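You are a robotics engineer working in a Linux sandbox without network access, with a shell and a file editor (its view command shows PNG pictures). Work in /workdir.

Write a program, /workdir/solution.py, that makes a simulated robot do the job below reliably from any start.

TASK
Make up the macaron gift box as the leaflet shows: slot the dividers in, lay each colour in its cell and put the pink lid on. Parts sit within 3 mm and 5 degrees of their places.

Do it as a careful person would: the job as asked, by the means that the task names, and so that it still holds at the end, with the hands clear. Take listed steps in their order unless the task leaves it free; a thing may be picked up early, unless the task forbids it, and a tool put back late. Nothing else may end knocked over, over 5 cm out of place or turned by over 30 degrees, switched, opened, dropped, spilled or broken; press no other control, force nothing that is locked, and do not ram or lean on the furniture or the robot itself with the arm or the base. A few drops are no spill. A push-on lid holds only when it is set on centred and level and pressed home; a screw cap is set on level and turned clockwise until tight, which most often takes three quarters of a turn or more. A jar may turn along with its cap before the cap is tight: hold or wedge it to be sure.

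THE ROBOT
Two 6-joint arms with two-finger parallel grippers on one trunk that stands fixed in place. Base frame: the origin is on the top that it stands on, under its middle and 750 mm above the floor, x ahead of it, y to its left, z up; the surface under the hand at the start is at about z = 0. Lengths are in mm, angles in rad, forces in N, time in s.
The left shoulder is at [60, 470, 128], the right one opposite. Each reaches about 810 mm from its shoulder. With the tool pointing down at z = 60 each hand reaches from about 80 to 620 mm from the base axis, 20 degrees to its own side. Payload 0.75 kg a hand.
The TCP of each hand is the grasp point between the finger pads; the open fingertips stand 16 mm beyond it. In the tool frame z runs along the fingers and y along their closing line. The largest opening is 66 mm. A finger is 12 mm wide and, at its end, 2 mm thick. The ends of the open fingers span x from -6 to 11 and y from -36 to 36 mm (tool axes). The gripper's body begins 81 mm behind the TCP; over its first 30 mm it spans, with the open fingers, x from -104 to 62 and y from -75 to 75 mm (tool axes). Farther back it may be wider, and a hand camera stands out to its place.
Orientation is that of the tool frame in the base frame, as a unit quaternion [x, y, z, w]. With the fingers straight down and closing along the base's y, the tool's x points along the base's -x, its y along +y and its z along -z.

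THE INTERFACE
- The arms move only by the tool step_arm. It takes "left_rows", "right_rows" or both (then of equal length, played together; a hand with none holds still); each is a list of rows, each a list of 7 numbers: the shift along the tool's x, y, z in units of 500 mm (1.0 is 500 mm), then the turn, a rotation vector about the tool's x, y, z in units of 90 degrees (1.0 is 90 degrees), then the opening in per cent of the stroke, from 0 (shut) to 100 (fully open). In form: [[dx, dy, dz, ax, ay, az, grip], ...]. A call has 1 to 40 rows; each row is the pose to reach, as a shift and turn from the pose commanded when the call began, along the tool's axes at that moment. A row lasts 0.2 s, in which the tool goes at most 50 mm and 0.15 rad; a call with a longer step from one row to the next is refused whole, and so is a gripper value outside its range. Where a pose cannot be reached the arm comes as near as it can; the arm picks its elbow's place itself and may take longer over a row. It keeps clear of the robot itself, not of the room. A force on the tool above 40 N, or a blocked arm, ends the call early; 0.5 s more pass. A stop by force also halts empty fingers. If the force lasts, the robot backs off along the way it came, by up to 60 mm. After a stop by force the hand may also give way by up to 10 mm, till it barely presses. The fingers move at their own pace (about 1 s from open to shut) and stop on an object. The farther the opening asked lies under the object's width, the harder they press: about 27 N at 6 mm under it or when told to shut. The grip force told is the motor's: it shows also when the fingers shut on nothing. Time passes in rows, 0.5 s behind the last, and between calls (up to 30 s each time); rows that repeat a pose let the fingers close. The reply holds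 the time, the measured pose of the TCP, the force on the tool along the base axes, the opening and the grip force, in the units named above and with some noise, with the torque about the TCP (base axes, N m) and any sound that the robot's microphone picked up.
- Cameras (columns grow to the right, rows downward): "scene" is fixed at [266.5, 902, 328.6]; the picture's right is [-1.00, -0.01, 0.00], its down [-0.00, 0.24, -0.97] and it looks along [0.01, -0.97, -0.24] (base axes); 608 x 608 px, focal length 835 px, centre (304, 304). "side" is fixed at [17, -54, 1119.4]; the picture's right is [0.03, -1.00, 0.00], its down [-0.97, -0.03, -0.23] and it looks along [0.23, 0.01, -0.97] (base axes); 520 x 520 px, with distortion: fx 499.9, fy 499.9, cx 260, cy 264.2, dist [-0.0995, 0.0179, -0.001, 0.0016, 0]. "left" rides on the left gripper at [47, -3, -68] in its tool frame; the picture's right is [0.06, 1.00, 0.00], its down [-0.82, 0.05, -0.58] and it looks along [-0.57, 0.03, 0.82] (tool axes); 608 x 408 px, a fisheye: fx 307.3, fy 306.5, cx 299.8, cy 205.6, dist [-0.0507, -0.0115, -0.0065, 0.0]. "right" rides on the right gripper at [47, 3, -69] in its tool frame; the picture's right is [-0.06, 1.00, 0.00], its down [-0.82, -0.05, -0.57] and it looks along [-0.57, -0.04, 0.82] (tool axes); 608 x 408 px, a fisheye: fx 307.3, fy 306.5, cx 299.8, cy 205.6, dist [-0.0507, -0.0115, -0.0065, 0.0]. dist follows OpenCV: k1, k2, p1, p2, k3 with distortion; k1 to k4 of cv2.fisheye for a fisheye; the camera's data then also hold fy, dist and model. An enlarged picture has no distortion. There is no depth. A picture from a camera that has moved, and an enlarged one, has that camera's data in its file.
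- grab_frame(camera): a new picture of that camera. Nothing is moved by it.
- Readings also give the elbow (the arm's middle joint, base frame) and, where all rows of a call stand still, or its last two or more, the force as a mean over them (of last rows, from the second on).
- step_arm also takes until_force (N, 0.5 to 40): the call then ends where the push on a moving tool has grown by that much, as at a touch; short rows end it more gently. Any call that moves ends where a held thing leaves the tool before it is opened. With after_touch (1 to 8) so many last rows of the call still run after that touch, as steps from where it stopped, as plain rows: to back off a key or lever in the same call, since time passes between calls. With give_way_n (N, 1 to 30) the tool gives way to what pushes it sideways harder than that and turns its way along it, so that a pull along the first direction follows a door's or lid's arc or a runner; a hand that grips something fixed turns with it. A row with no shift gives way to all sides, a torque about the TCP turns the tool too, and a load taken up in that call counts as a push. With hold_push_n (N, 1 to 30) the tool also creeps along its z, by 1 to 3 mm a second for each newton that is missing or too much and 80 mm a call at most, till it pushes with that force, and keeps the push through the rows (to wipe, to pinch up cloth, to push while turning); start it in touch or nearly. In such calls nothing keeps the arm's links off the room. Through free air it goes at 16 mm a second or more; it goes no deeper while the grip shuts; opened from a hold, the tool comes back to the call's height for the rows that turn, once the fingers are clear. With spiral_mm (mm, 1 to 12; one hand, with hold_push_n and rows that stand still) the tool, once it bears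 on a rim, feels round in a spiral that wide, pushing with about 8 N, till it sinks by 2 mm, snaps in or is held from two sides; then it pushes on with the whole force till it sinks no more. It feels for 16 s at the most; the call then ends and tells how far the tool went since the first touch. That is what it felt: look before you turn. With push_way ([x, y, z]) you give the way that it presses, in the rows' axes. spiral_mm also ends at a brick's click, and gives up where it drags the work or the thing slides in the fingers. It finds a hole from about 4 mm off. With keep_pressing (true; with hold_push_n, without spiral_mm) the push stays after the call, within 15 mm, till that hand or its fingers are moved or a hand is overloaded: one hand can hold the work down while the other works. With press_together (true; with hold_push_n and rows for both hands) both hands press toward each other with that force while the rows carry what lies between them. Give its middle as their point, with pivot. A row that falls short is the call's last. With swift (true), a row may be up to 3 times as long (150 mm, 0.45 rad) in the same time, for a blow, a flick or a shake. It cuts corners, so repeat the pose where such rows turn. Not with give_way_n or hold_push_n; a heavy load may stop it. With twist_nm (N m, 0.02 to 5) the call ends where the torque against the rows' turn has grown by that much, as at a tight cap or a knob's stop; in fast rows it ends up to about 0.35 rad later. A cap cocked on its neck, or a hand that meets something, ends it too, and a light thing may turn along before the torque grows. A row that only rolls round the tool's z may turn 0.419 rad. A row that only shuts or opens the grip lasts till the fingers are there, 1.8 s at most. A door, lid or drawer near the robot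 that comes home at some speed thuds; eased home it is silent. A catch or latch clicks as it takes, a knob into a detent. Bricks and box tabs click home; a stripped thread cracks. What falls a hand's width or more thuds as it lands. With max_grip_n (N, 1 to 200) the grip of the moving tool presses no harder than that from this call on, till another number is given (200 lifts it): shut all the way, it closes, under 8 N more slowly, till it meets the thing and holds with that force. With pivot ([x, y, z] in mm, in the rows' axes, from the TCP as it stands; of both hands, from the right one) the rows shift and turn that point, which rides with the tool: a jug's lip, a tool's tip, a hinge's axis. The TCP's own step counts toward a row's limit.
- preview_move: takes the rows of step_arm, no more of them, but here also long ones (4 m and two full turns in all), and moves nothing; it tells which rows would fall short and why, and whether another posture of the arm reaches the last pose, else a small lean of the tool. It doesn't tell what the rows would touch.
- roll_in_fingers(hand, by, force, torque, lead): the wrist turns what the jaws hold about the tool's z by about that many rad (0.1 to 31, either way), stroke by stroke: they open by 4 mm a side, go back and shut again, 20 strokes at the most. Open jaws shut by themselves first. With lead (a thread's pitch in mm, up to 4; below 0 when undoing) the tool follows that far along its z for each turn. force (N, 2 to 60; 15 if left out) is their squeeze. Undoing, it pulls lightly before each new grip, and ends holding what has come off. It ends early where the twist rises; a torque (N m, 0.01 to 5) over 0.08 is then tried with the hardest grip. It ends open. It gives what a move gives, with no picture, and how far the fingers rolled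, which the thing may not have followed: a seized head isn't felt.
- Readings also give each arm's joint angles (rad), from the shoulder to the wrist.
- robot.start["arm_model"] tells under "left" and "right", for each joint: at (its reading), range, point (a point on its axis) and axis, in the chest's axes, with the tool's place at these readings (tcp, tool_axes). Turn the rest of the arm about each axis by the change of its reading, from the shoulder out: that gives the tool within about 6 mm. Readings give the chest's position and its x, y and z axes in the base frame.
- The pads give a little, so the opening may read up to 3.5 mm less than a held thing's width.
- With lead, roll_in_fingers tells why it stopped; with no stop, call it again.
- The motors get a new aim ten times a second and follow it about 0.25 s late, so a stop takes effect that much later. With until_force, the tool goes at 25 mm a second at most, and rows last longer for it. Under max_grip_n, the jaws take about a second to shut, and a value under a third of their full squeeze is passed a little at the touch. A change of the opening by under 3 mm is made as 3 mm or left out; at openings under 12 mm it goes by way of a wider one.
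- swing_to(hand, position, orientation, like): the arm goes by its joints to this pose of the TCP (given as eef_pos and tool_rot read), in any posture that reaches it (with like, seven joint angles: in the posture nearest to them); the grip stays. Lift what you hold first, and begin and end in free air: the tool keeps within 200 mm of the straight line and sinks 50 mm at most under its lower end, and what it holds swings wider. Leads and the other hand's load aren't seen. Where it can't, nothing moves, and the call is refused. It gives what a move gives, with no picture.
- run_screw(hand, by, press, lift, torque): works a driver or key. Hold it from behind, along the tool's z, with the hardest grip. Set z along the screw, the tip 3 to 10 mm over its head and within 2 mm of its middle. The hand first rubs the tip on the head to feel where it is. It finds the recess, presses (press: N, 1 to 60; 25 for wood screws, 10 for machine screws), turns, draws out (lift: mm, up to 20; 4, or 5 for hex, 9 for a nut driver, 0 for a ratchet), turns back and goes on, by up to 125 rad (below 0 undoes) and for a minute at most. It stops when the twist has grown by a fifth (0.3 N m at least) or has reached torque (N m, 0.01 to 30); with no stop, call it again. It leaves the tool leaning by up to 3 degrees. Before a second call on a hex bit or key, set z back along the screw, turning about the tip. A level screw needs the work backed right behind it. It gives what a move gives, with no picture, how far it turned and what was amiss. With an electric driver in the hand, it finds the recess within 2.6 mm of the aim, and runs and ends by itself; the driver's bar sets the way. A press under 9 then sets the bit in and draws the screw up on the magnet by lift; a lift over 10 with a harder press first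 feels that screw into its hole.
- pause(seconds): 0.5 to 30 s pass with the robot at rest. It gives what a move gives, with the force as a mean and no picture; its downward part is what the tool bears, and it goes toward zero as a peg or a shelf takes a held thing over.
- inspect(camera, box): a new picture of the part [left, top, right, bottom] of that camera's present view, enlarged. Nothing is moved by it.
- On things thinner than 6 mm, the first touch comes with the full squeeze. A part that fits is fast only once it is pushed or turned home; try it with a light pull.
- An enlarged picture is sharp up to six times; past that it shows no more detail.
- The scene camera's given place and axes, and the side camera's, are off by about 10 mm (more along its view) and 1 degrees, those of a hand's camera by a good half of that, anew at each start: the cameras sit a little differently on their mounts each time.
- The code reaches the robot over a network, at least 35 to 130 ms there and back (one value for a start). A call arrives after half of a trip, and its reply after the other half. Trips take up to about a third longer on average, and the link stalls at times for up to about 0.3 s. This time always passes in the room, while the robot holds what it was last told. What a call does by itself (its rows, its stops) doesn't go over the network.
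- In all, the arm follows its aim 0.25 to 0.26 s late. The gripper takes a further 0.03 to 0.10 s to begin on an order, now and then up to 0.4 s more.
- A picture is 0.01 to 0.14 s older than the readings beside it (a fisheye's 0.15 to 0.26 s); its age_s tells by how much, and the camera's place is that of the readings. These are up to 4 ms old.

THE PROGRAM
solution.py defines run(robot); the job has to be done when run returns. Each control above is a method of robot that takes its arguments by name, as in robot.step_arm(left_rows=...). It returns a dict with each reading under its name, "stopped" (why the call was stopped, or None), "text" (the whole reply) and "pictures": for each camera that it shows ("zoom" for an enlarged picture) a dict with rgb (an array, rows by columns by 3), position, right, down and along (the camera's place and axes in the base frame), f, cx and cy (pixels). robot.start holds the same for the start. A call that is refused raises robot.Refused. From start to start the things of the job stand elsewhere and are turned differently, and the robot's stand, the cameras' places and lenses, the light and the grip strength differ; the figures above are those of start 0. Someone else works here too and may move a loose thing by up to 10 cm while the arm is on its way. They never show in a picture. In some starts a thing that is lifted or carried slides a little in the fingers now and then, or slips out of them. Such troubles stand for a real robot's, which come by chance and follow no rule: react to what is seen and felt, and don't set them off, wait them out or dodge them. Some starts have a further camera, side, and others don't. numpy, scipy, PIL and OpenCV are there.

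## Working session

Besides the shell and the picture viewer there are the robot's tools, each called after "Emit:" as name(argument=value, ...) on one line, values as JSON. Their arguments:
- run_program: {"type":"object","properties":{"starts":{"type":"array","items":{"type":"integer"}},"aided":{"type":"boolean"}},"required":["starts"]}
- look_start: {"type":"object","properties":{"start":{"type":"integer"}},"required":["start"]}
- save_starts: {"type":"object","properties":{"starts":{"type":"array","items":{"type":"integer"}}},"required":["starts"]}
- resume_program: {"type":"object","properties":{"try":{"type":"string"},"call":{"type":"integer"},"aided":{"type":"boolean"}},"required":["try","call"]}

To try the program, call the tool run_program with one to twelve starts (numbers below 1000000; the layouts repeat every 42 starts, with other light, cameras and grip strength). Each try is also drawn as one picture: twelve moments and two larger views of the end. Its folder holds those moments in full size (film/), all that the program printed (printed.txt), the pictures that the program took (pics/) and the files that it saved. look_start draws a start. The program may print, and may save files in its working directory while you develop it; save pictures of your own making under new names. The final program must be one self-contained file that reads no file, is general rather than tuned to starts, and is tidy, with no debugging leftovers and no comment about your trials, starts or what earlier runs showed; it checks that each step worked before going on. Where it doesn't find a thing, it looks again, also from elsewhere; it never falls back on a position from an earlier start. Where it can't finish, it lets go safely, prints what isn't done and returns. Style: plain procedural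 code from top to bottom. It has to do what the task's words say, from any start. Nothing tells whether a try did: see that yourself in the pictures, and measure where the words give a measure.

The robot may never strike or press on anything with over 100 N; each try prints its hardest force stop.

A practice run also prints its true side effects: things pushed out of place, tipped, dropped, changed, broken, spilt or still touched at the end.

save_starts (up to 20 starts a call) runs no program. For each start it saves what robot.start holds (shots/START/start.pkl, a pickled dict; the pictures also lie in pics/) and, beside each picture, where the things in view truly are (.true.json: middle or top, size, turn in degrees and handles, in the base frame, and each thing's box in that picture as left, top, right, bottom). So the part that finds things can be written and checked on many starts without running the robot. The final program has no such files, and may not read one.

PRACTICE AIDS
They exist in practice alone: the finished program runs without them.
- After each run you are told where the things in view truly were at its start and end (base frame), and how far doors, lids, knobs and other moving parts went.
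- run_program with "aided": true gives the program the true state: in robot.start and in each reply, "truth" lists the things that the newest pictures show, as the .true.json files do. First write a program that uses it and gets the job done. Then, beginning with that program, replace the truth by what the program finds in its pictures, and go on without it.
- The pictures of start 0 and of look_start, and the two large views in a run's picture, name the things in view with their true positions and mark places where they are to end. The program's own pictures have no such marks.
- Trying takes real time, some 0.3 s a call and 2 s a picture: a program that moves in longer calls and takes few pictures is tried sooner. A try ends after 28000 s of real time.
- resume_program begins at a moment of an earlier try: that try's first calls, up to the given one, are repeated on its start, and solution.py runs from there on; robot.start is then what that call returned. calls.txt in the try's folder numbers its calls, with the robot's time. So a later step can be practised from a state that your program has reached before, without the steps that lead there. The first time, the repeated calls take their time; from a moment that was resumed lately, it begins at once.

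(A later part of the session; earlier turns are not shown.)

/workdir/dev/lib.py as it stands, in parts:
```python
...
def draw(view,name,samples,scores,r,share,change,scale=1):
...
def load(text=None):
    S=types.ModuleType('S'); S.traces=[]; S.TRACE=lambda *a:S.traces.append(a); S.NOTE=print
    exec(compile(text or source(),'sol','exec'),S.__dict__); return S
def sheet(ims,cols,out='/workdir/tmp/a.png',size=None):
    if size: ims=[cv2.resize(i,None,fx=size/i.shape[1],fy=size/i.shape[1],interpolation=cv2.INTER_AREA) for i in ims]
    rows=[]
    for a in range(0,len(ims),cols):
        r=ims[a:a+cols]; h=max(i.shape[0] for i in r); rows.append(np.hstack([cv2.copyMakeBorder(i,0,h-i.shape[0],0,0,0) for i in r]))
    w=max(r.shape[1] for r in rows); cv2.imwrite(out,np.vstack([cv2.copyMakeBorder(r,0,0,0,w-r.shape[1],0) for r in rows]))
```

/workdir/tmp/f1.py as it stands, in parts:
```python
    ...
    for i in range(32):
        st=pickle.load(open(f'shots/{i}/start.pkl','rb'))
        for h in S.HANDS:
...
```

```bash
cd /workdir && cat src/e_finding.py src/z_run.py dev/hook.py dev/lib.py dev/show.py dev/errs.py dev/build.sh dev/truth.py
```

```text
# ---------------------------------------------------------------- finding things

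RESTING = (10, 10, 2, 0.01, 0.01, 0.08)
UNSURE = (25, 25, 25, 0.08, 0.08, 0.15)
GRID = np.stack(np.meshgrid(np.arange(0, 780, 4), np.arange(-700, 700, 4), indexing='ij'), -1)


def as_view(hand, picture):
    """A picture with its camera's true pose, and with its colours as shares of the table's."""
    arm = arms[hand]
    angles = solve(hand, camera_pose(picture) @ inverse(arm['nominal_mount']), arm['angles'], read_tool)
    arm['angles'] = arm['angles'] if angles is None else angles
    note_hand(hand)
    return dict(picture, hand=hand, angles=arm['angles'], pose=things[hand]['pose'] @ arm['mount'],
                image=picture['rgb'] / arm['white'])


def take_view(robot, hand):
    return as_view(hand, robot.grab_frame(camera=hand)['pictures'][hand])


def enlarged_view(robot, hand, point, radius):
    """An enlarged picture of the room round a point."""
    lens = robot.start['pictures'][hand]
    seen = apply(inverse(things[hand]['pose'] @ arms[hand]['mount']), point)
    half = min(200, radius * lens['f'] / np.linalg.norm(seen))
    middle = np.clip(project(lens, seen)[0], half, np.array(lens['rgb'].shape[1::-1]) - half)
    part = [int(value) for value in np.r_[middle - half, middle + half]]
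    return as_view(hand, robot.inspect(camera=hand, box=part)['pictures']['zoom'])


def find_mount(hand, view):
    """Finds how a camera truly sits on its hand from where it sees the fingertips."""
    tool, best = things[hand]['pose'], (None, 0)
    for shift in ((0, 0), (8, 0), (-8, 0), (0, 8), (0, -8), (8, 8), (-8, -8), (8, -8), (-8, 8)):
        if best[1] < 0.85:
            trial = fit(view, hand, (8, 8, 8, 0.015, 0.015, 0.015), tool @ frame(shift + (0,)))
            best = max(best, trial, key=lambda result: result[1])
    if best[1] > 0.6:
        arms[hand]['mount'] = inverse(best[0]) @ view['pose']
    return best[1] > 0.6


def viewpoint(hand, point, heading=None, distance=190, lean=0):
    """A tool pose from which the camera sees a point just short of the fingertips.

    The tool leans outward by the given angle, and by more where it would not reach otherwise.
    """
    outward = bearing(hand, point)
    heading = outward if heading is None else heading
    for back in range(0, 300, 50):
        for angle in np.arange(lean, 1, 0.1):
            aim = upright(point, outward) @ frame(turn=(0, -angle, 0)) @ upright((0, 0, 0), heading - outward)
            target = aim @ frame((22 - 0.36 * distance, 0, distance), (0, np.pi, 0))
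            target[:3, 3] -= back * upright((0, 0, 0), outward)[:3, 0]
            if posture(hand, target) is not None:
                return target
    return things[hand]['pose']


def sweep(robot, hand):
    """Pictures of a hand's side of the table."""
    views = []
    for ahead in (180, 330, 480, 610):
        travel(robot, hand, viewpoint(hand, (ahead, 0.45 * shoulder(hand)[1], 0), 0, 300))
        views.append(take_view(robot, hand))
    return views


def from_above(view, height):
    """The colours that a picture shows at the points of the grid, and how steeply it sees them (0: not at all)."""
    hand = view['hand']
    camera = true_tool(hand, view['angles'])[0] @ arms[hand]['mount']
    points = np.c_[GRID.reshape(-1, 2), np.full(GRID.size // 2, height)]
    steep = (camera[2, 3] - height) / np.linalg.norm(points - camera[:3, 3], axis=1)
    seen = apply(inverse(camera), points)
    pixels = project(view, seen)
    clear = in_picture(view, pixels) & (steep > 0.5)
    to_camera = inverse(things[hand]['pose'] @ arms[hand]['mount'])
    scene = [(things[name]['shape'], to_camera @ things[name]['pose']) for name in family(hand)]
    clear[clear] = cast(scene, seen[clear] / np.linalg.norm(seen[clear], axis=1)[:, None])[2] < 0
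    colours = cv2.remap(cv2.GaussianBlur(view['image'], (0, 0), 1), pixels.reshape(GRID.shape).astype(np.float32),
                        None, cv2.INTER_LINEAR)
    return colours, (steep * clear).reshape(GRID.shape[:2])


def mosaic(views, height):
    """The table from above, each spot from the picture that sees it most steeply, and which spots are seen."""
    colours, steep = map(np.array, zip(*(from_above(view, height) for view in views)))
    return np.take_along_axis(colours, steep.argmax(0)[None, ..., None], 0)[0], steep.max(0) > 0


def rectangle(half, heading, hole=(-1, -1)):
    """A filter that takes the mean over a turned rectangle of the grid, less a hole in it."""
    span = np.arange(-36, 37) * 4
    x, y = np.meshgrid(span, span, indexing='ij')
    along = np.abs(x * np.cos(heading) + y * np.sin(heading))
    across = np.abs(y * np.cos(heading) - x * np.sin(heading))
    inside = (along <= half[0]) & (across <= half[1]) & ((along > hole[0]) | (across > hole[1]))
    return (inside / inside.sum()).astype(np.float32)


def peaks(scores, least, apart):
    """The grid indices of the highest scores that lie some mm apart, best first."""
    scores, found = scores.copy(), []
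    while scores.max() > least and len(found) < 6:
        found.append(np.unravel_index(scores.argmax(), scores.shape))
        scores[np.linalg.norm(GRID - GRID[found[-1]], axis=2) < apart] = -np.inf
    return found


def candidates(views, name):
    """The likeliest poses of a thing in some pictures, by its colours and outline from above."""
    if 'macaron' in name:
        colours, seen = mosaic(views, 19)
        like = (likeness(colours, things[name]['shape']['materials'][0]) * seen).astype(np.float32)
        disc = cv2.filter2D(like, -1, rectangle((13, 13), 0))
        scores = disc - cv2.filter2D(like, -1, rectangle((34, 34), 0, (26, 26)))
        return [frame((*GRID[peak], 4)) for peak in peaks(scores, 0.25, 34)]
    half, hole, materials, height = {'box': ((102, 52), (-1, -1), (CARD, GOLD, BLUE, BEIGE, RED, ORANGE), 13),
                                     'lid': ((106, 56), (88, 38), (PINK, WINE), 22),
                                     'rack': ((65, 62), (-1, -1), (SLATE, GOLD), 8)}[name]
    colours, seen = mosaic(views, height)
    like = np.where(seen, np.max([likeness(colours, material) for material in materials], 0), 0.25)
    table = np.where(seen, likeness(colours, TABLE), 0.5)
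    headings = np.arange(0, np.pi, np.pi / 36)
    scores = np.array([cv2.filter2D(like, -1, rectangle(half, heading, hole))
                       * cv2.filter2D(table, -1, rectangle(np.add(half, 24), heading, np.add(half, 8)))
                       for heading in headings])
    return [upright((*GRID[peak], 0), headings[scores[:, peak[0], peak[1]].argmax()])
            for peak in peaks(scores.max(0), 0.15, 80)[:3]]


def nearest_turn(pose, old, turns):
    """The pose of a thing that looks the same so many times a turn, turned to lie nearest to its old one."""
    step = 2 * np.pi / turns
    return pose @ upright((0, 0, 0), step * np.round(wrap(heading_of(old) - heading_of(pose)) / step))


def search(view, name, slack):
    """Looks for a thing anywhere near the middle of a picture. Returns its pose and the share of its edges."""
    old, best = things[name]['pose'], (None, 0)
    for start in candidates([view], name)[:2]:
        start = nearest_turn(start, old, 2)
        for turn in (0, np.pi / 2, np.pi, -np.pi / 2) if name == 'rack' else (0,):
            if best[1] < 0.8:
                best = max(best, fit(view, name, slack, start @ upright((0, 0, 0), turn)), key=lambda result: result[1])
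    return best


def look(robot, hand, name, slack=RESTING):
    """Takes a picture and notes where a thing stands in it. Returns whether it was found."""
    view, thing = take_view(robot, hand), things[name]
    expected = upright(thing['pose'][:3, 3] * (1, 1, 0), heading_of(thing['pose']))
    pose, share = fit(view, name, slack, expected)
    if share < 0.7:
        pose, share = max((pose, share), search(view, name, np.maximum(slack, (15, 15, 0, 0, 0, 0.1))),
                          key=lambda result: result[1])
    if share < 0.5:
        return False
    if slack is RESTING and np.linalg.norm(pose[:2, 3] - expected[:2, 3]) > 8:
        thing['touches'] += 1
    place(name, pose)
    sightings.append(dict(hand=hand, angles=view['angles'], spot=(name, thing['touches']),
                          seen=inverse(view['pose']) @ pose))
    return True


def calibrate():
    """Finds the errors of the arms under which the sightings agree and show the things flat on the table."""
    spread = np.tile(np.r_[0.02, 0.02, 0.02, 0.05, 0.05, 0.05, [0.015] * 4, 1, 1, 1, [0.005] * 3], len(HANDS))
    spots = {sighting['spot'] for sighting in sightings}
    groups = [[sighting['spot'] == spot for sighting in sightings] for spot in spots]

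    def misfits(shares):
        errors = dict(zip(HANDS, np.split(shares * spread, len(HANDS))))
        poses = np.array([true_tool(sighting['hand'], sighting['angles'], errors[sighting['hand']])[0]
                          @ arms[sighting['hand']]['mount'] @ sighting['seen'] for sighting in sightings])
        parts = [shares, poses[:, 2, 3], 200 * poses[:, 2, :2].ravel()]
        for group in groups:
            headings = np.arctan2(poses[group, 1, 0], poses[group, 0, 0])
            flat = np.c_[poses[group, :2, 3], 150 * wrap(2 * (headings - headings[0]))]
            parts.append((flat - flat.mean(0)).ravel())
        return np.concatenate(parts)

    result = least_squares(misfits, np.concatenate([arms[hand]['errors'] for hand in HANDS]) / spread,
                           loss='soft_l1', f_scale=2, max_nfev=15)
    for hand, errors in zip(HANDS, np.split(result.x * spread, len(HANDS))):
        arms[hand]['errors'] = errors
        note_hand(hand)
    for sighting in sightings:
        name, touches = sighting['spot']
        if touches == things[name]['touches']:
            place(name, true_tool(sighting['hand'], sighting['angles'])[0] @ arms[sighting['hand']]['mount']
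                  @ sighting['seen'])
    NOTE('calibrated', len(sightings), np.sqrt(np.mean(result.fun[32:] ** 2)).round(2), np.abs(result.fun[32:]).max().round(1))  #dev


def find(robot, hand, name, slack=RESTING, views=None):
    """Looks at a thing from above. If it isn't there, looks over the table for it and tries again."""
    spots = [things[name]['pose']] if views is None else candidates(views, name)
    for attempt in range(2):
        for pose in spots:
            place(name, nearest_turn(pose, things[name]['pose'], 2))
            across = heading_of(pose) + np.pi / 2
            outward = bearing(hand, pose[:3, 3])
            heading = outward + wrap(2 * (across - outward)) / 2 + attempt * 0.8
            travel(robot, hand, viewpoint(hand, pose[:3, 3], heading))
            if look(robot, hand, name, slack):
                return True
        if attempt == 0:
            spots = candidates(sweep(robot, hand), name)
    return False


def survey(robot, hand, names):
    """Finds the named things, and looks at them from several sides to calibrate the arm.

    Returns the pictures of the hand's side of the table, or None if a thing isn't there.
    """
    views = sweep(robot, hand)
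    arms[hand]['white'] = table_colour(views)
    for view in views:
        view['image'] = view['rgb'] / arms[hand]['white']
    if not any(find_mount(hand, take_view(robot, hand)) for _ in range(2)):
        return None
    for name in names:
        first = name == names[0]
        if not find(robot, hand, name, UNSURE, None if things[name]['pose'][2, 3] > -100 else views):
            print(f'The {name} is not to be seen.')
            return None
        calibrate()
        for turn, distance, lean in ((1.4, 150, 0), (-1.4, 160, 0.1), (0, 150, 0.4))[:3 if first else 1]:
            point = things[name]['pose'][:3, 3]
            travel(robot, hand, viewpoint(hand, point, bearing(hand, point) + turn, distance, lean))
            look(robot, hand, name, UNSURE)
        calibrate()
    return views


def set_up(robot):
    """Starts afresh, with the things that are yet to be found far under the table."""
    for store in (arms, things, sightings):
        store.clear()
    for hand in HANDS:
        set_up_arm(robot, hand)
    unseen = frame((0, 0, -1000))
    add_thing('box', box_shape(), unseen)
    add_thing('lid', lid_shape(), unseen)
    add_thing('rack', rack_shape(), unseen)
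    add_thing('long divider', divider_shape(98.5, [-50, 0, 50], True), unseen @ frame((0, 48, 8)), 'rack')
    for number in (1, 2, 3):
        add_thing(f'short divider {number}', divider_shape(48.5, [0], False), unseen @ frame((0, 48 - 32 * number, 8)), 'rack')


def run(robot):
    set_up(robot)
    park(robot, 'left')
    views = survey(robot, 'right', ['box', 'rack', 'lid'])
    park(robot, 'right')
    views += survey(robot, 'left', ['box'])
    KEEP(views=views)  #dev
    for name in ('box', 'rack', 'lid', 'long divider'):
        NOTE(name, things[name]['pose'][:3, 3].round(1), np.degrees(heading_of(things[name]['pose'])).round(1))  #dev
    rng = np.random.default_rng(0)
    for hand in HANDS[::-1]:
        park(robot, 'left')
        spot = np.array([260, 0.1 * shoulder(hand)[1], 110])
        travel(robot, hand, pointing(spot, 0))
        for k in range(8):
            settle(robot, hand, pointing(spot + rng.normal(size=3) * 5, rng.normal() * 0.02))
            move(robot, hand, raised(things[hand]['pose'], -8), 4)
        park(robot, hand)


# ---- development harness
import pickle as _pk, time as _time, copy as _copy, traceback as _tb
np.set_printoptions(precision=2, suppress=True, linewidth=200)
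_LOG = dict(calls=[], notes=[], fits=[], errs=[], keep={})
def NOTE(*a):
    s = '[%d] ' % len(_LOG['calls']) + ' '.join(str(x) for x in a); _LOG['notes'].append(s)
def KEEP(**k): pass
def ERR(hand, goal, side, distance):
    a = arms[hand]; _LOG['errs'].append((len(_LOG['calls']), hand, distance, difference(things[hand]['pose'], true_tool(hand, goal)[0]), goal - a['angles'], side, a['play'].copy()))
def TRACE(view, name, samples, scores, r, share, change):
    _LOG['fits'].append((len(_LOG['calls']), name, dict(pixels=samples['pixels'].astype(np.float32), normals=samples['normals'].astype(np.float32)), scores.astype(np.float16), r.astype(np.float16), share, change))
class _Proxy:
    def __init__(s, robot): s._r = robot; s.start = robot.start; s.Refused = robot.Refused; _LOG['start'] = robot.start
    def __getattr__(s, n):
        def call(**k):
            try: r = getattr(s._r, n)(**k)
            except Exception as e:
                _LOG['calls'].append((n, k, {'refused': str(e)}, {})); raise
            _LOG['calls'].append((n, k, r, {a: (t['pose'].copy(), t['on']) for a, t in things.items()})); return r
        return call
_run = run
def run(robot):
    t0 = _time.process_time()
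    try: _run(_Proxy(robot))
    except Exception: NOTE(_tb.format_exc()); print('CRASH', _tb.format_exc()[-600:])
    NOTE('cpu', round(_time.process_time() - t0)); _LOG['arms'] = arms; _LOG['sightings'] = sightings
    _LOG['things'] = {a: (t['pose'].copy(), t['on']) for a, t in things.items()}
    _pk.dump(_LOG, open('log.pkl', 'wb'))
    open('notes.txt', 'w').write('\n'.join(_LOG['notes']) + '\n')
import sys,glob,pickle,time,types
import numpy as np, cv2
np.set_printoptions(precision=2,suppress=True,linewidth=200)
def source(): return ''.join(open(f).read() for f in sorted(glob.glob('/workdir/src/*.py')))
def draw(view,name,samples,scores,r,share,change,scale=1):
    im=cv2.resize(view['rgb'][...,::-1],None,fx=scale,fy=scale,interpolation=cv2.INTER_CUBIC).copy(); k=0
    for p,n,s in zip(samples['pixels'],samples['normals'],scores):
        q=(p+.5)*scale-.5
        if s>.4:
            e=r[k]; k+=1
            cv2.line(im,tuple((q*16).astype(int).tolist()),tuple(((q-n*e*scale*4)*16).astype(int).tolist()),(255,0,0) if abs(e)<1.2 else (0,0,255),1,cv2.LINE_AA,4)
        else: cv2.circle(im,tuple(q.round().astype(int).tolist()),1,(0,255,255),-1)
    cv2.putText(im,'%s %.2f n%d'%(name,share,len(scores)),(4,16),0,.55,(255,255,255),2)
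    return im
def load(text=None):
    S=types.ModuleType('S'); S.traces=[]; S.TRACE=lambda *a:S.traces.append(a); S.NOTE=print
    exec(compile(text or source(),'sol','exec'),S.__dict__); return S
def sheet(ims,cols,out='/workdir/tmp/a.png',size=None):
    if size: ims=[cv2.resize(i,None,fx=size/i.shape[1],fy=size/i.shape[1],interpolation=cv2.INTER_AREA) for i in ims]
    rows=[]
    for a in range(0,len(ims),cols):
        r=ims[a:a+cols]; h=max(i.shape[0] for i in r); rows.append(np.hstack([cv2.copyMakeBorder(i,0,h-i.shape[0],0,0,0) for i in r]))
    w=max(r.shape[1] for r in rows); cv2.imwrite(out,np.vstack([cv2.copyMakeBorder(r,0,0,0,w-r.shape[1],0) for r in rows]))
#!/usr/bin/env python3
# show.py run [from to] [cols size]: contact sheet of the fits of a run
import sys; sys.path.insert(0,'/workdir/dev'); from lib import *
def log(run): return pickle.load(open(sorted(glob.glob(f'/workdir/runs/*{run}/log.pkl'))[-1],'rb'))
def pic(L,i):
    for j in range(i,0,-1):
        r=L['calls'][j-1][2]
        if r.get('pictures'): return list(r['pictures'].values())[0]
def sheet_fits(L,a,b,cols=4,size=480,only=None):
    ims=[]; F={}
    for f in L['fits']:
        if a<=f[0]<=b and (not only or only in f[1]): F[(f[0],f[1],len(F))]=f
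    done={k[0] for k in F}
    for i in range(max(a,1),min(b,len(L['calls']))+1):
        r=L['calls'][i-1][2]
        if r.get('pictures') and i not in done and not only: F[(i,'',0)]=None
    for k in sorted(F,key=lambda k:(k[0],k[2])):
        f=F[k]; p=pic(L,k[0])
        im=draw(p,*f[1:]) if f else p['rgb'][...,::-1].copy(); cv2.putText(im,str(k[0]),(4,36),0,.6,(0,255,255),2); ims.append(im)
    print(len(ims),'panels'); sheet(ims[:cols*6],cols,size=size)
if __name__=='__main__':
    A=sys.argv; sheet_fits(log(A[1]),int(A[2]),int(A[3]),*(int(v) for v in A[4:6]),*A[6:7])
import sys; sys.path.insert(0,'/workdir/dev'); from show import *
for run in sys.argv[1:]:
    L=log(run); print(run,'fits',' '.join('%s:%.2f'%(f[1][:3],f[5]) for f in L['fits']))
    for h in('right','left'):
        a=L['arms'][h]; print(' ',h,'off',np.degrees(a['errors'][:10]),'fix',a['errors'][10:13],np.degrees(a['errors'][13:]),'play',a['play']*1e3)
        for lo,hi in((0,3),(3,25),(25,1e4)):
            E=np.array([e[3] for e in L['errs'] if e[1]==h and lo<=e[2]<hi]).reshape(-1,6)
            if len(E): print('    ',lo,hi,len(E),np.sqrt((E**2).mean(0))*[1,1,1,1e3,1e3,1e3])
#!/bin/bash
cd /workdir
if [ "$1" = final ]; then cat src/*.py | grep -v '#dev$' > solution.py; else cat src/*.py dev/hook.py > solution.py; fi
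python3 -m py_compile solution.py && wc -l solution.py
import json,glob,numpy as np
def truth(i):
    th={}
    for f in glob.glob(f'/workdir/shots/{i}/pics/*.true.json'):
        for t in json.load(open(f))['things']: th[(t['name'],tuple(t['centre']))]=t
    return list(th.values())
```

```bash
cd /workdir && ls runs | tail -20 && python3 dev/show.py 011*7 1 45 4 480 && cat runs/*011*7/notes.txt
```

```text
003_start0
004_start0
005_start0
006_start0
007_start1
008_start1
009_start2
010_start2
011_start0
011_start1
011_start5
011_start7
50 panels
[12] calibrated 1 0.05 0.1
[18] calibrated 4 0.7 2.0
[22] calibrated 5 0.87 2.9
[24] calibrated 6 0.93 3.0
[26] calibrated 7 0.93 3.3
[28] calibrated 8 0.9 3.3
[40] calibrated 9 0.86 3.5
[46] calibrated 12 0.85 3.6
[46] box [ 216.7 -125.4   -0.6] -15.9
[46] rack [ 285.1 -347.6    1.9] -69.9
[46] lid [ 545.6 -357.1    0.3] -37.4
[46] long divider [ 330.1 -331.1    9.8] -69.9
[131] cpu 55
```

View /workdir/start0/pics/000_side.png

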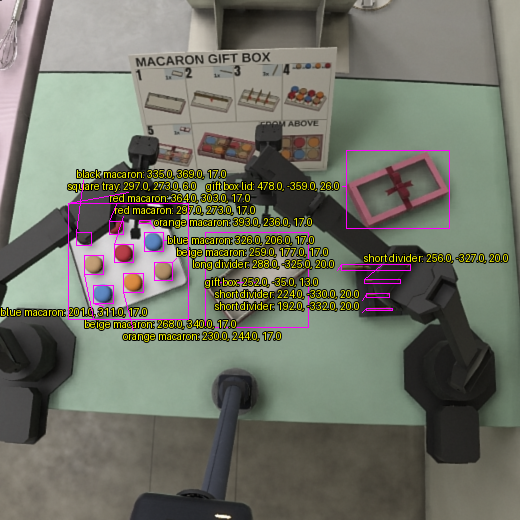

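View /workdir/tmp/a.png

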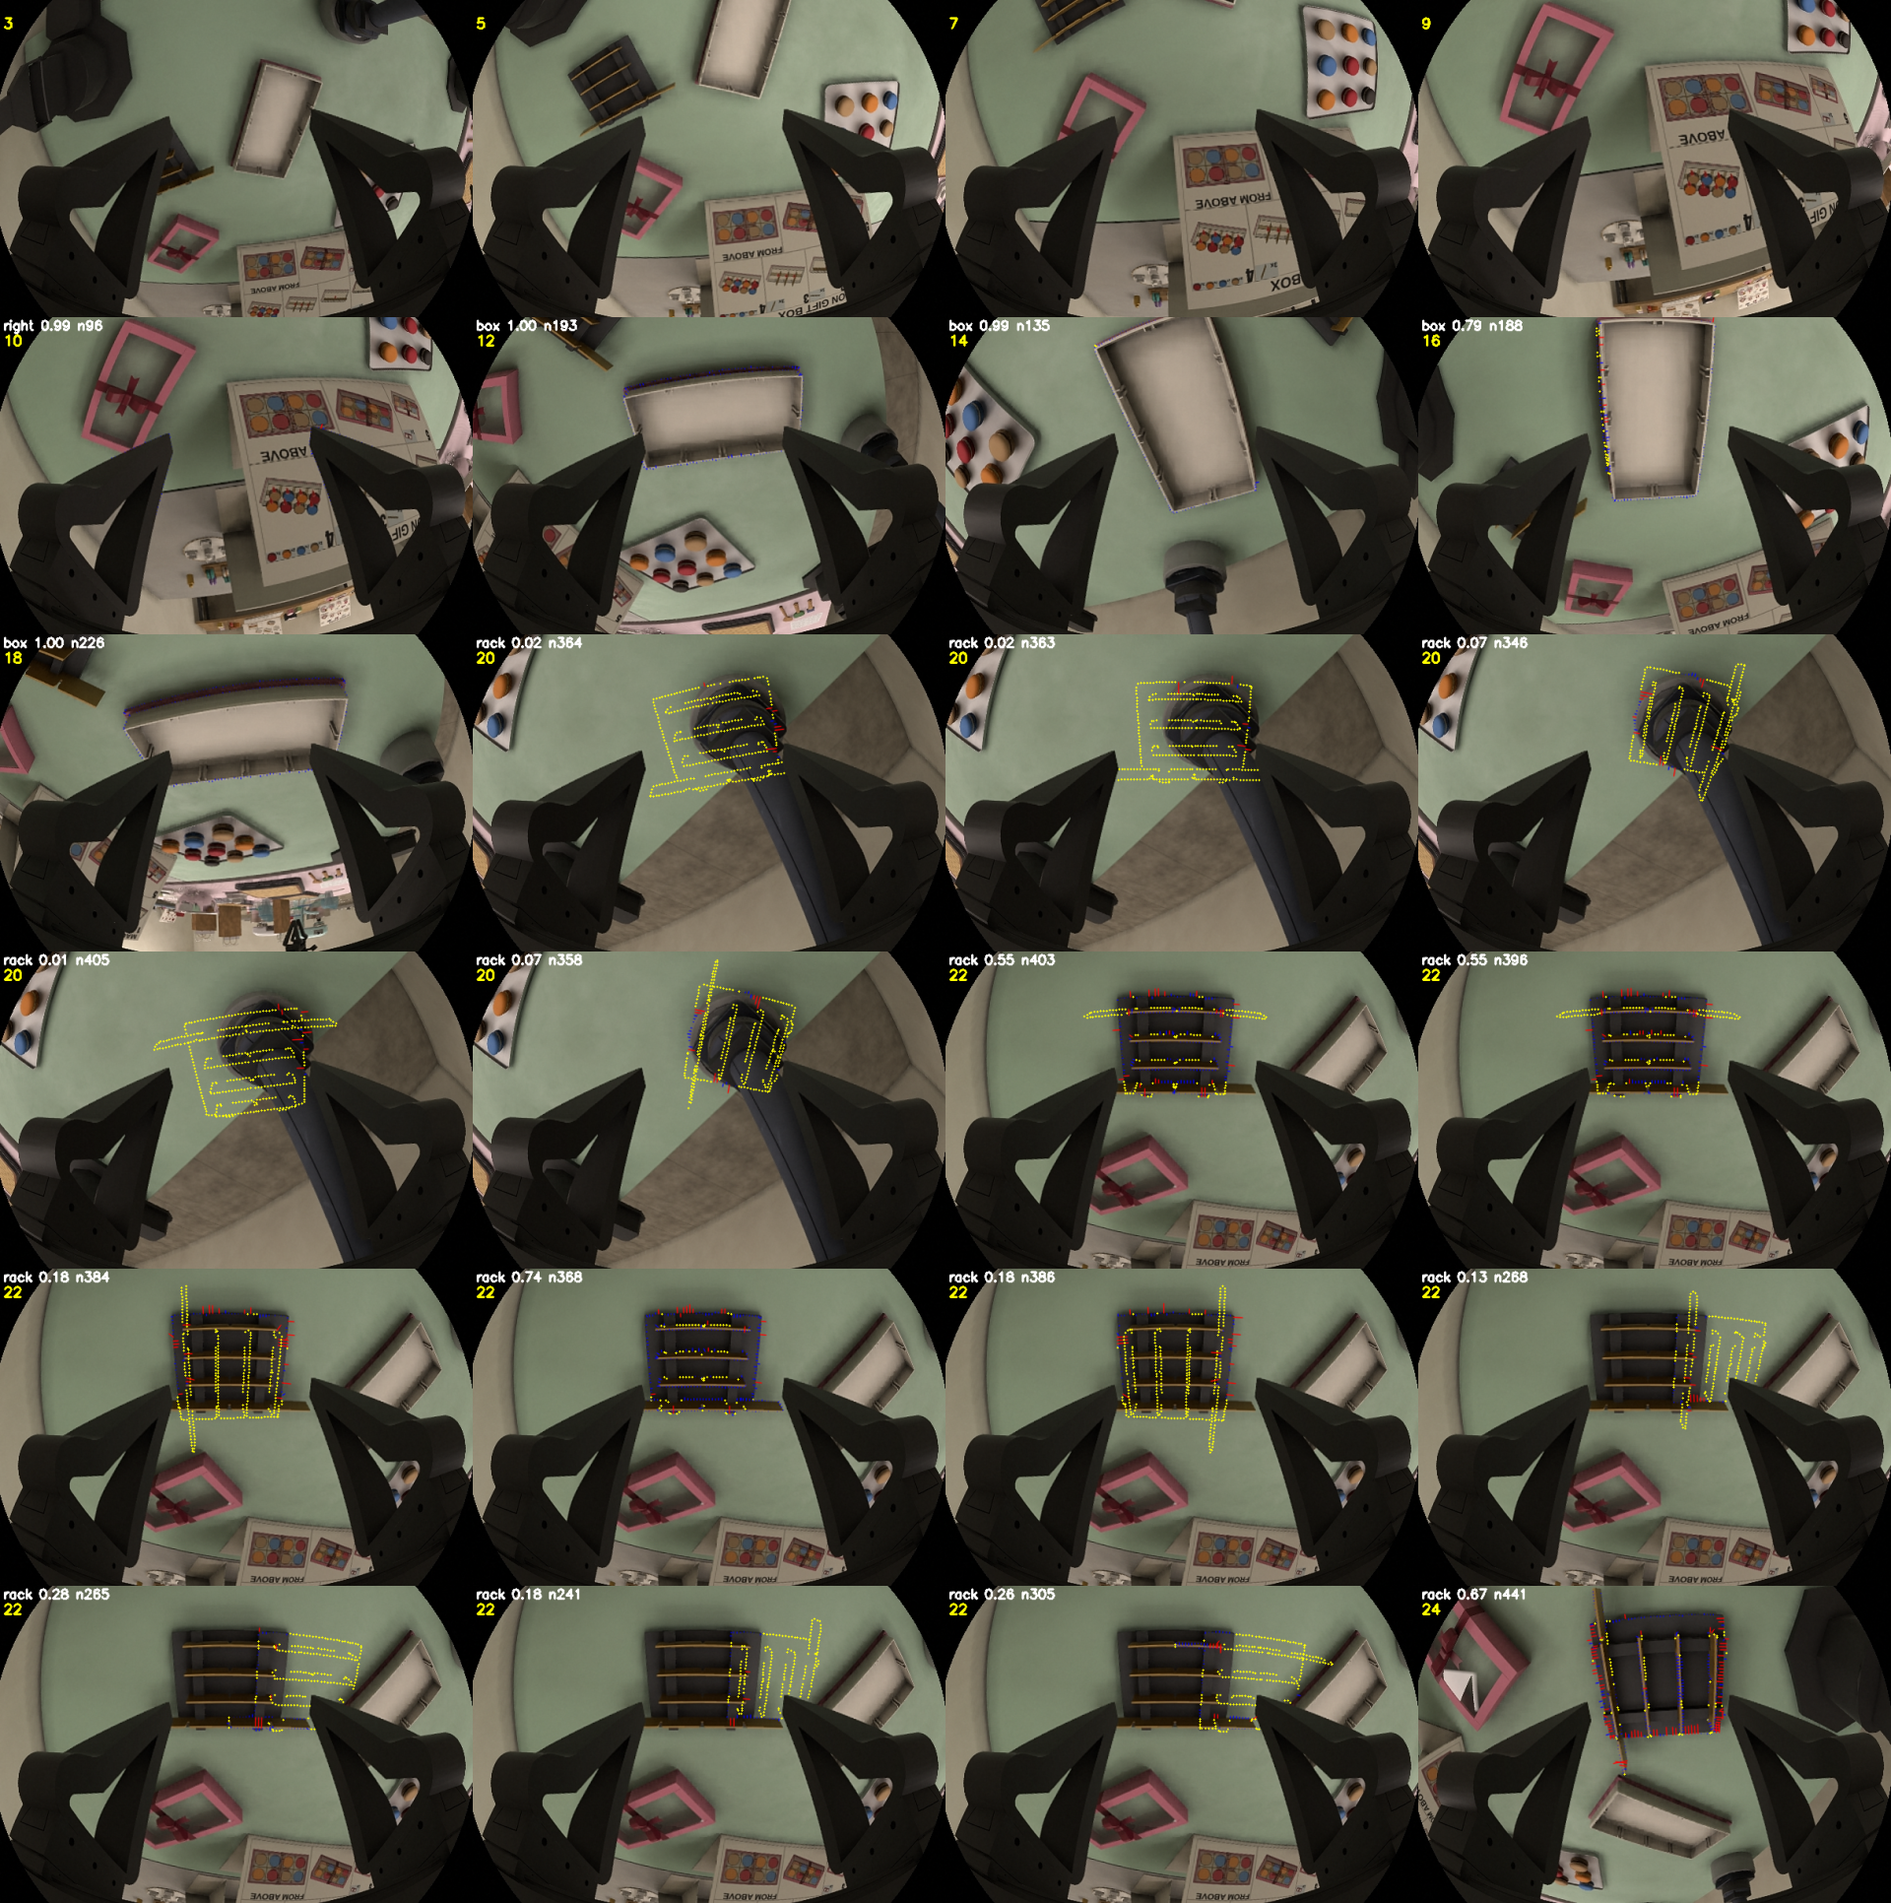

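```bash
cd /workdir && ls tmp pics | head -80; ls shots/0/pics shots/1/pics; cat tmp/m.py; python3 - <<'E'
import json
d=json.load(open('/workdir/shots/0/pics/000_side.true.json'))
print(d.keys())
for t in d['things']: print(t)
E
```

```text
pics:

tmp:
a.png
an1.py
b.png
boxcal.pkl
cal2.pkl
col.py
f1.py
fing.pkl
g1.py
g2.py
g3.py
g4.py
g5.py
g6.py
h1.py
h2.py
h3.py
h4.py
h5.py
k1.py
k2.py
kdata.pkl
m.py
m1.png
m2.png
m3.png
mont.py
o1.py
px.py
reach.py
summ.py
t1.py
v2.py
shots/0/pics:
000_left.json
000_left.png
000_left.true.json
000_right.json
000_right.png
000_right.true.json
000_scene.json
000_scene.png
000_scene.true.json
000_side.json
000_side.png
000_side.true.json

shots/1/pics:
000_left.json
000_left.png
000_left.true.json
000_right.json
000_right.png
000_right.true.json
000_scene.json
000_scene.png
000_scene.true.json
000_side.json
000_side.png
000_side.true.json
import sys,cv2,numpy as np
# usage: m.py out cols size files...
out=sys.argv[1]; cols=int(sys.argv[2]); S=int(sys.argv[3])
ims=[]
for f in sys.argv[4:]:
    im=cv2.imread(f)
    k=S/im.shape[1]
    im=cv2.resize(im,None,fx=k,fy=k,interpolation=cv2.INTER_AREA if k<1 else cv2.INTER_CUBIC)
    cv2.putText(im,f.split('/')[-1][:-4],(5,18),0,0.55,(0,255,255),2)
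    ims.append(im)
h=max(i.shape[0] for i in ims); w=max(i.shape[1] for i in ims)
ims=[cv2.copyMakeBorder(i,0,h-i.shape[0],0,w-i.shape[1],0) for i in ims]
while len(ims)%cols: ims.append(ims[0]*0)
cv2.imwrite(out,np.vstack([np.hstack(ims[r:r+cols]) for r in range(0,len(ims),cols)]))
dict_keys(['time_s', 'things'])
{'name': 'gift box', 'centre': [252.0, -35.0, 13.0], 'size': [212.0, 112.0, 26.0], 'yaw': 130.0, 'tilt': 0, 'foot_top_z': [0.0, 26.0], 'box': [205, 232, 308, 327]}
{'name': 'long divider', 'centre': [288.0, -325.0, 20.0], 'size': [197.0, 2.0, 23.0], 'yaw': -86.0, 'tilt': 0, 'foot_top_z': [8.0, 31.0], 'box': [341, 264, 410, 270]}
{'name': 'short divider', 'centre': [192.0, -332.0, 20.0], 'size': [97.0, 2.0, 23.0], 'yaw': -86.0, 'tilt': 0, 'foot_top_z': [8.0, 31.0], 'box': [366, 308, 392, 310]}
{'name': 'short divider', 'centre': [224.0, -330.0, 20.0], 'size': [97.0, 2.0, 23.0], 'yaw': -86.0, 'tilt': 0, 'foot_top_z': [8.0, 31.0], 'box': [366, 293, 389, 297]}
{'name': 'short divider', 'centre': [256.0, -327.0, 20.0], 'size': [97.0, 2.0, 23.0], 'yaw': -86.0, 'tilt': 0, 'foot_top_z': [8.0, 31.0], 'box': [364, 279, 400, 283]}
{'name': 'red macaron', 'centre': [297.0, 273.0, 17.0], 'size': [40.0, 40.0, 26.0], 'yaw': -67.0, 'tilt': 0, 'foot_top_z': [4.0, 30.0], 'box': [114, 244, 133, 262]}
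{'name': 'orange macaron', 'centre': [393.0, 236.0, 17.0], 'size': [40.0, 40.0, 26.0], 'yaw': -30.0, 'tilt': 0, 'foot_top_z': [4.0, 30.0], 'box': [139, 220, 150, 223]}
{'name': 'blue macaron', 'centre': [201.0, 311.0, 17.0], 'size': [40.0, 40.0, 26.0], 'yaw': 7.0, 'tilt': 0, 'foot_top_z': [4.0, 30.0], 'box': [93, 285, 113, 303]}
{'name': 'beige macaron', 'centre': [259.0, 177.0, 17.0], 'size': [40.0, 40.0, 26.0], 'yaw': 44.0, 'tilt': 0, 'foot_top_z': [4.0, 30.0], 'box': [154, 262, 172, 280]}
{'name': 'blue macaron', 'centre': [326.0, 206.0, 17.0], 'size': [40.0, 40.0, 26.0], 'yaw': -56.0, 'tilt': 0, 'foot_top_z': [4.0, 30.0], 'box': [144, 232, 163, 251]}
{'name': 'beige macaron', 'centre': [268.0, 340.0, 17.0], 'size': [40.0, 40.0, 26.0], 'yaw': -19.0, 'tilt': 0, 'foot_top_z': [4.0, 30.0], 'box': [84, 255, 103, 274]}
{'name': 'red macaron', 'centre': [364.0, 303.0, 17.0], 'size': [40.0, 40.0, 26.0], 'yaw': 18.0, 'tilt': 0, 'foot_top_z': [4.0, 30.0], 'box': [109, 221, 123, 234]}
{'name': 'orange macaron', 'centre': [230.0, 244.0, 17.0], 'size': [40.0, 40.0, 26.0], 'yaw': 55.0, 'tilt': 0, 'foot_top_z': [4.0, 30.0], 'box': [123, 273, 143, 292]}
{'name': 'gift box lid', 'centre': [478.0, -359.0, 26.0], 'size': [212.0, 112.0, 53.0], 'yaw': 115.0, 'tilt': 0, 'foot_top_z': [0.0, 53.0], 'box': [346, 150, 449, 228]}
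{'name': 'square tray', 'centre': [297.0, 273.0, 6.0], 'size': [236.0, 236.0, 11.0], 'yaw': -67.0, 'tilt': 0, 'foot_top_z': [0.0, 11.0], 'box': [68, 203, 188, 319]}
{'name': 'black macaron', 'centre': [335.0, 369.0, 17.0], 'size': [40.0, 40.0, 26.0], 'yaw': -67.0, 'tilt': 0, 'foot_top_z': [4.0, 30.0], 'box': [76, 232, 91, 245]}
```

```bash
cd /workdir && python3 - <<'E'
import sys; sys.path.insert(0,'dev'); from lib import *
import os
ims=[]
for i in range(32):
    st=pickle.load(open(f'shots/{i}/start.pkl','rb'))
    P=st['pictures']
    if 'side' in P:
        im=P['side']['rgb'][30:200,110:380,::-1].copy()
    else:
        im=cv2.resize(P['right']['rgb'][::-1,::-1,::-1][0:230,120:485].copy(),(270,170))
    cv2.putText(im,str(i),(3,14),0,.5,(0,255,255),2); ims.append(im)
sheet(ims,6,size=320)
E
```

```text
(no output)
```

View /workdir/tmp/a.png

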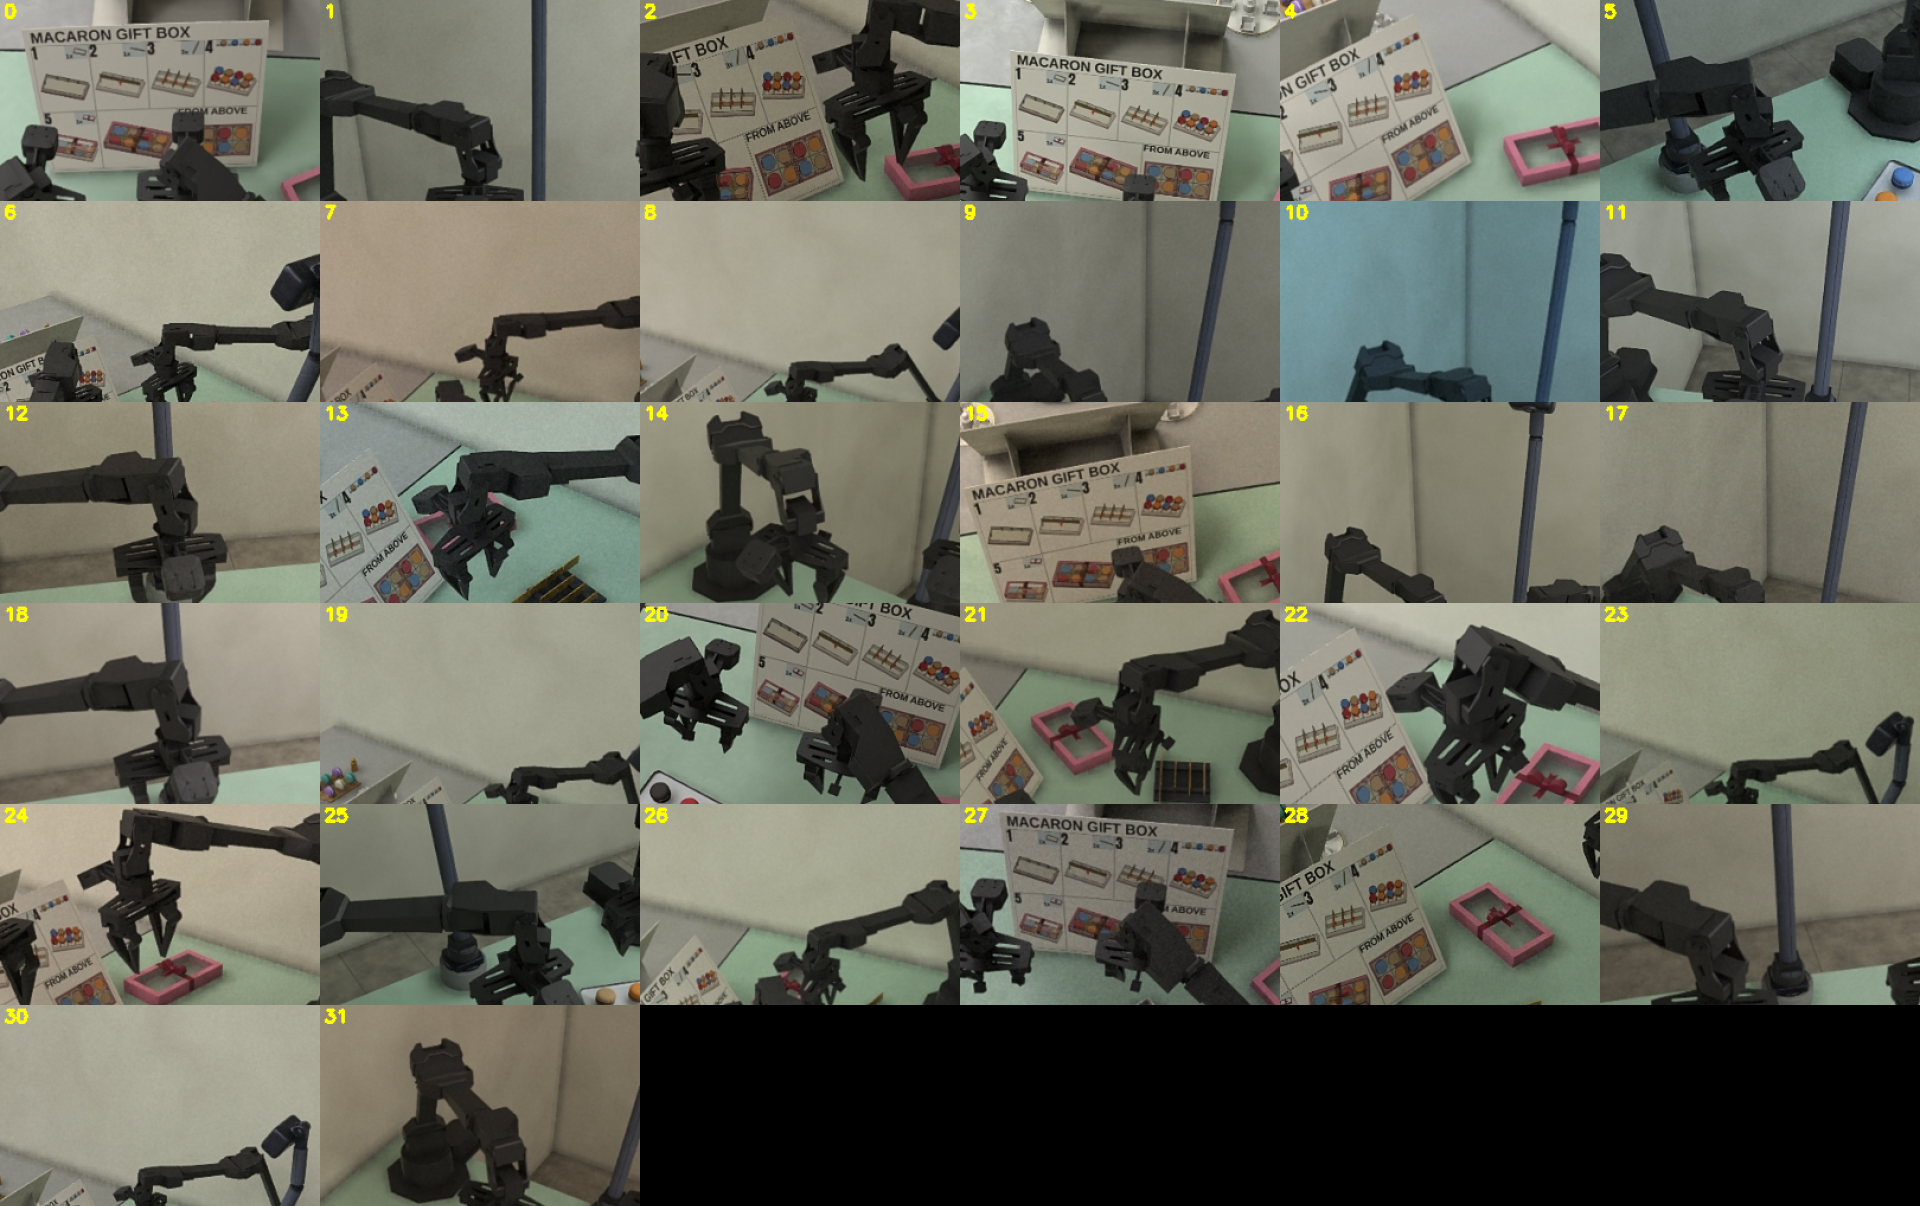

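```bash
cd /workdir && cat > tmp/r1.py <<'E'
import sys; sys.path.insert(0,'/workdir/dev'); from show import *
ims=[]
for run in ('011*0','011*1','011*5','011*7'):
    L=log(run); best={}
    for f in L['fits']:
        if f[1]=='rack' and f[5]>best.get(f[0],(0,)*6)[5] and f[5]>.4: best[f[0]]=f
    for k,f in best.items():
        p=pic(L,k); im=draw(p,*f[1:],scale=3); c=f[2]['pixels'].mean(0)*3
        x0=int(np.clip(c[0]-360,0,im.shape[1]-720)); y0=int(np.clip(c[1]-300,0,im.shape[0]-600))
        im=im[y0:y0+600,x0:x0+720]; im=np.clip((im/255.)**.7*255,0,255).astype(np.uint8); cv2.putText(im,'%s %d %.2f'%(run,k,f[5]),(4,20),0,.7,(0,255,255),2); ims.append(im)
sheet(ims[:6],3,size=660)
E
python3 tmp/r1.py
```

```text
(no output)
```

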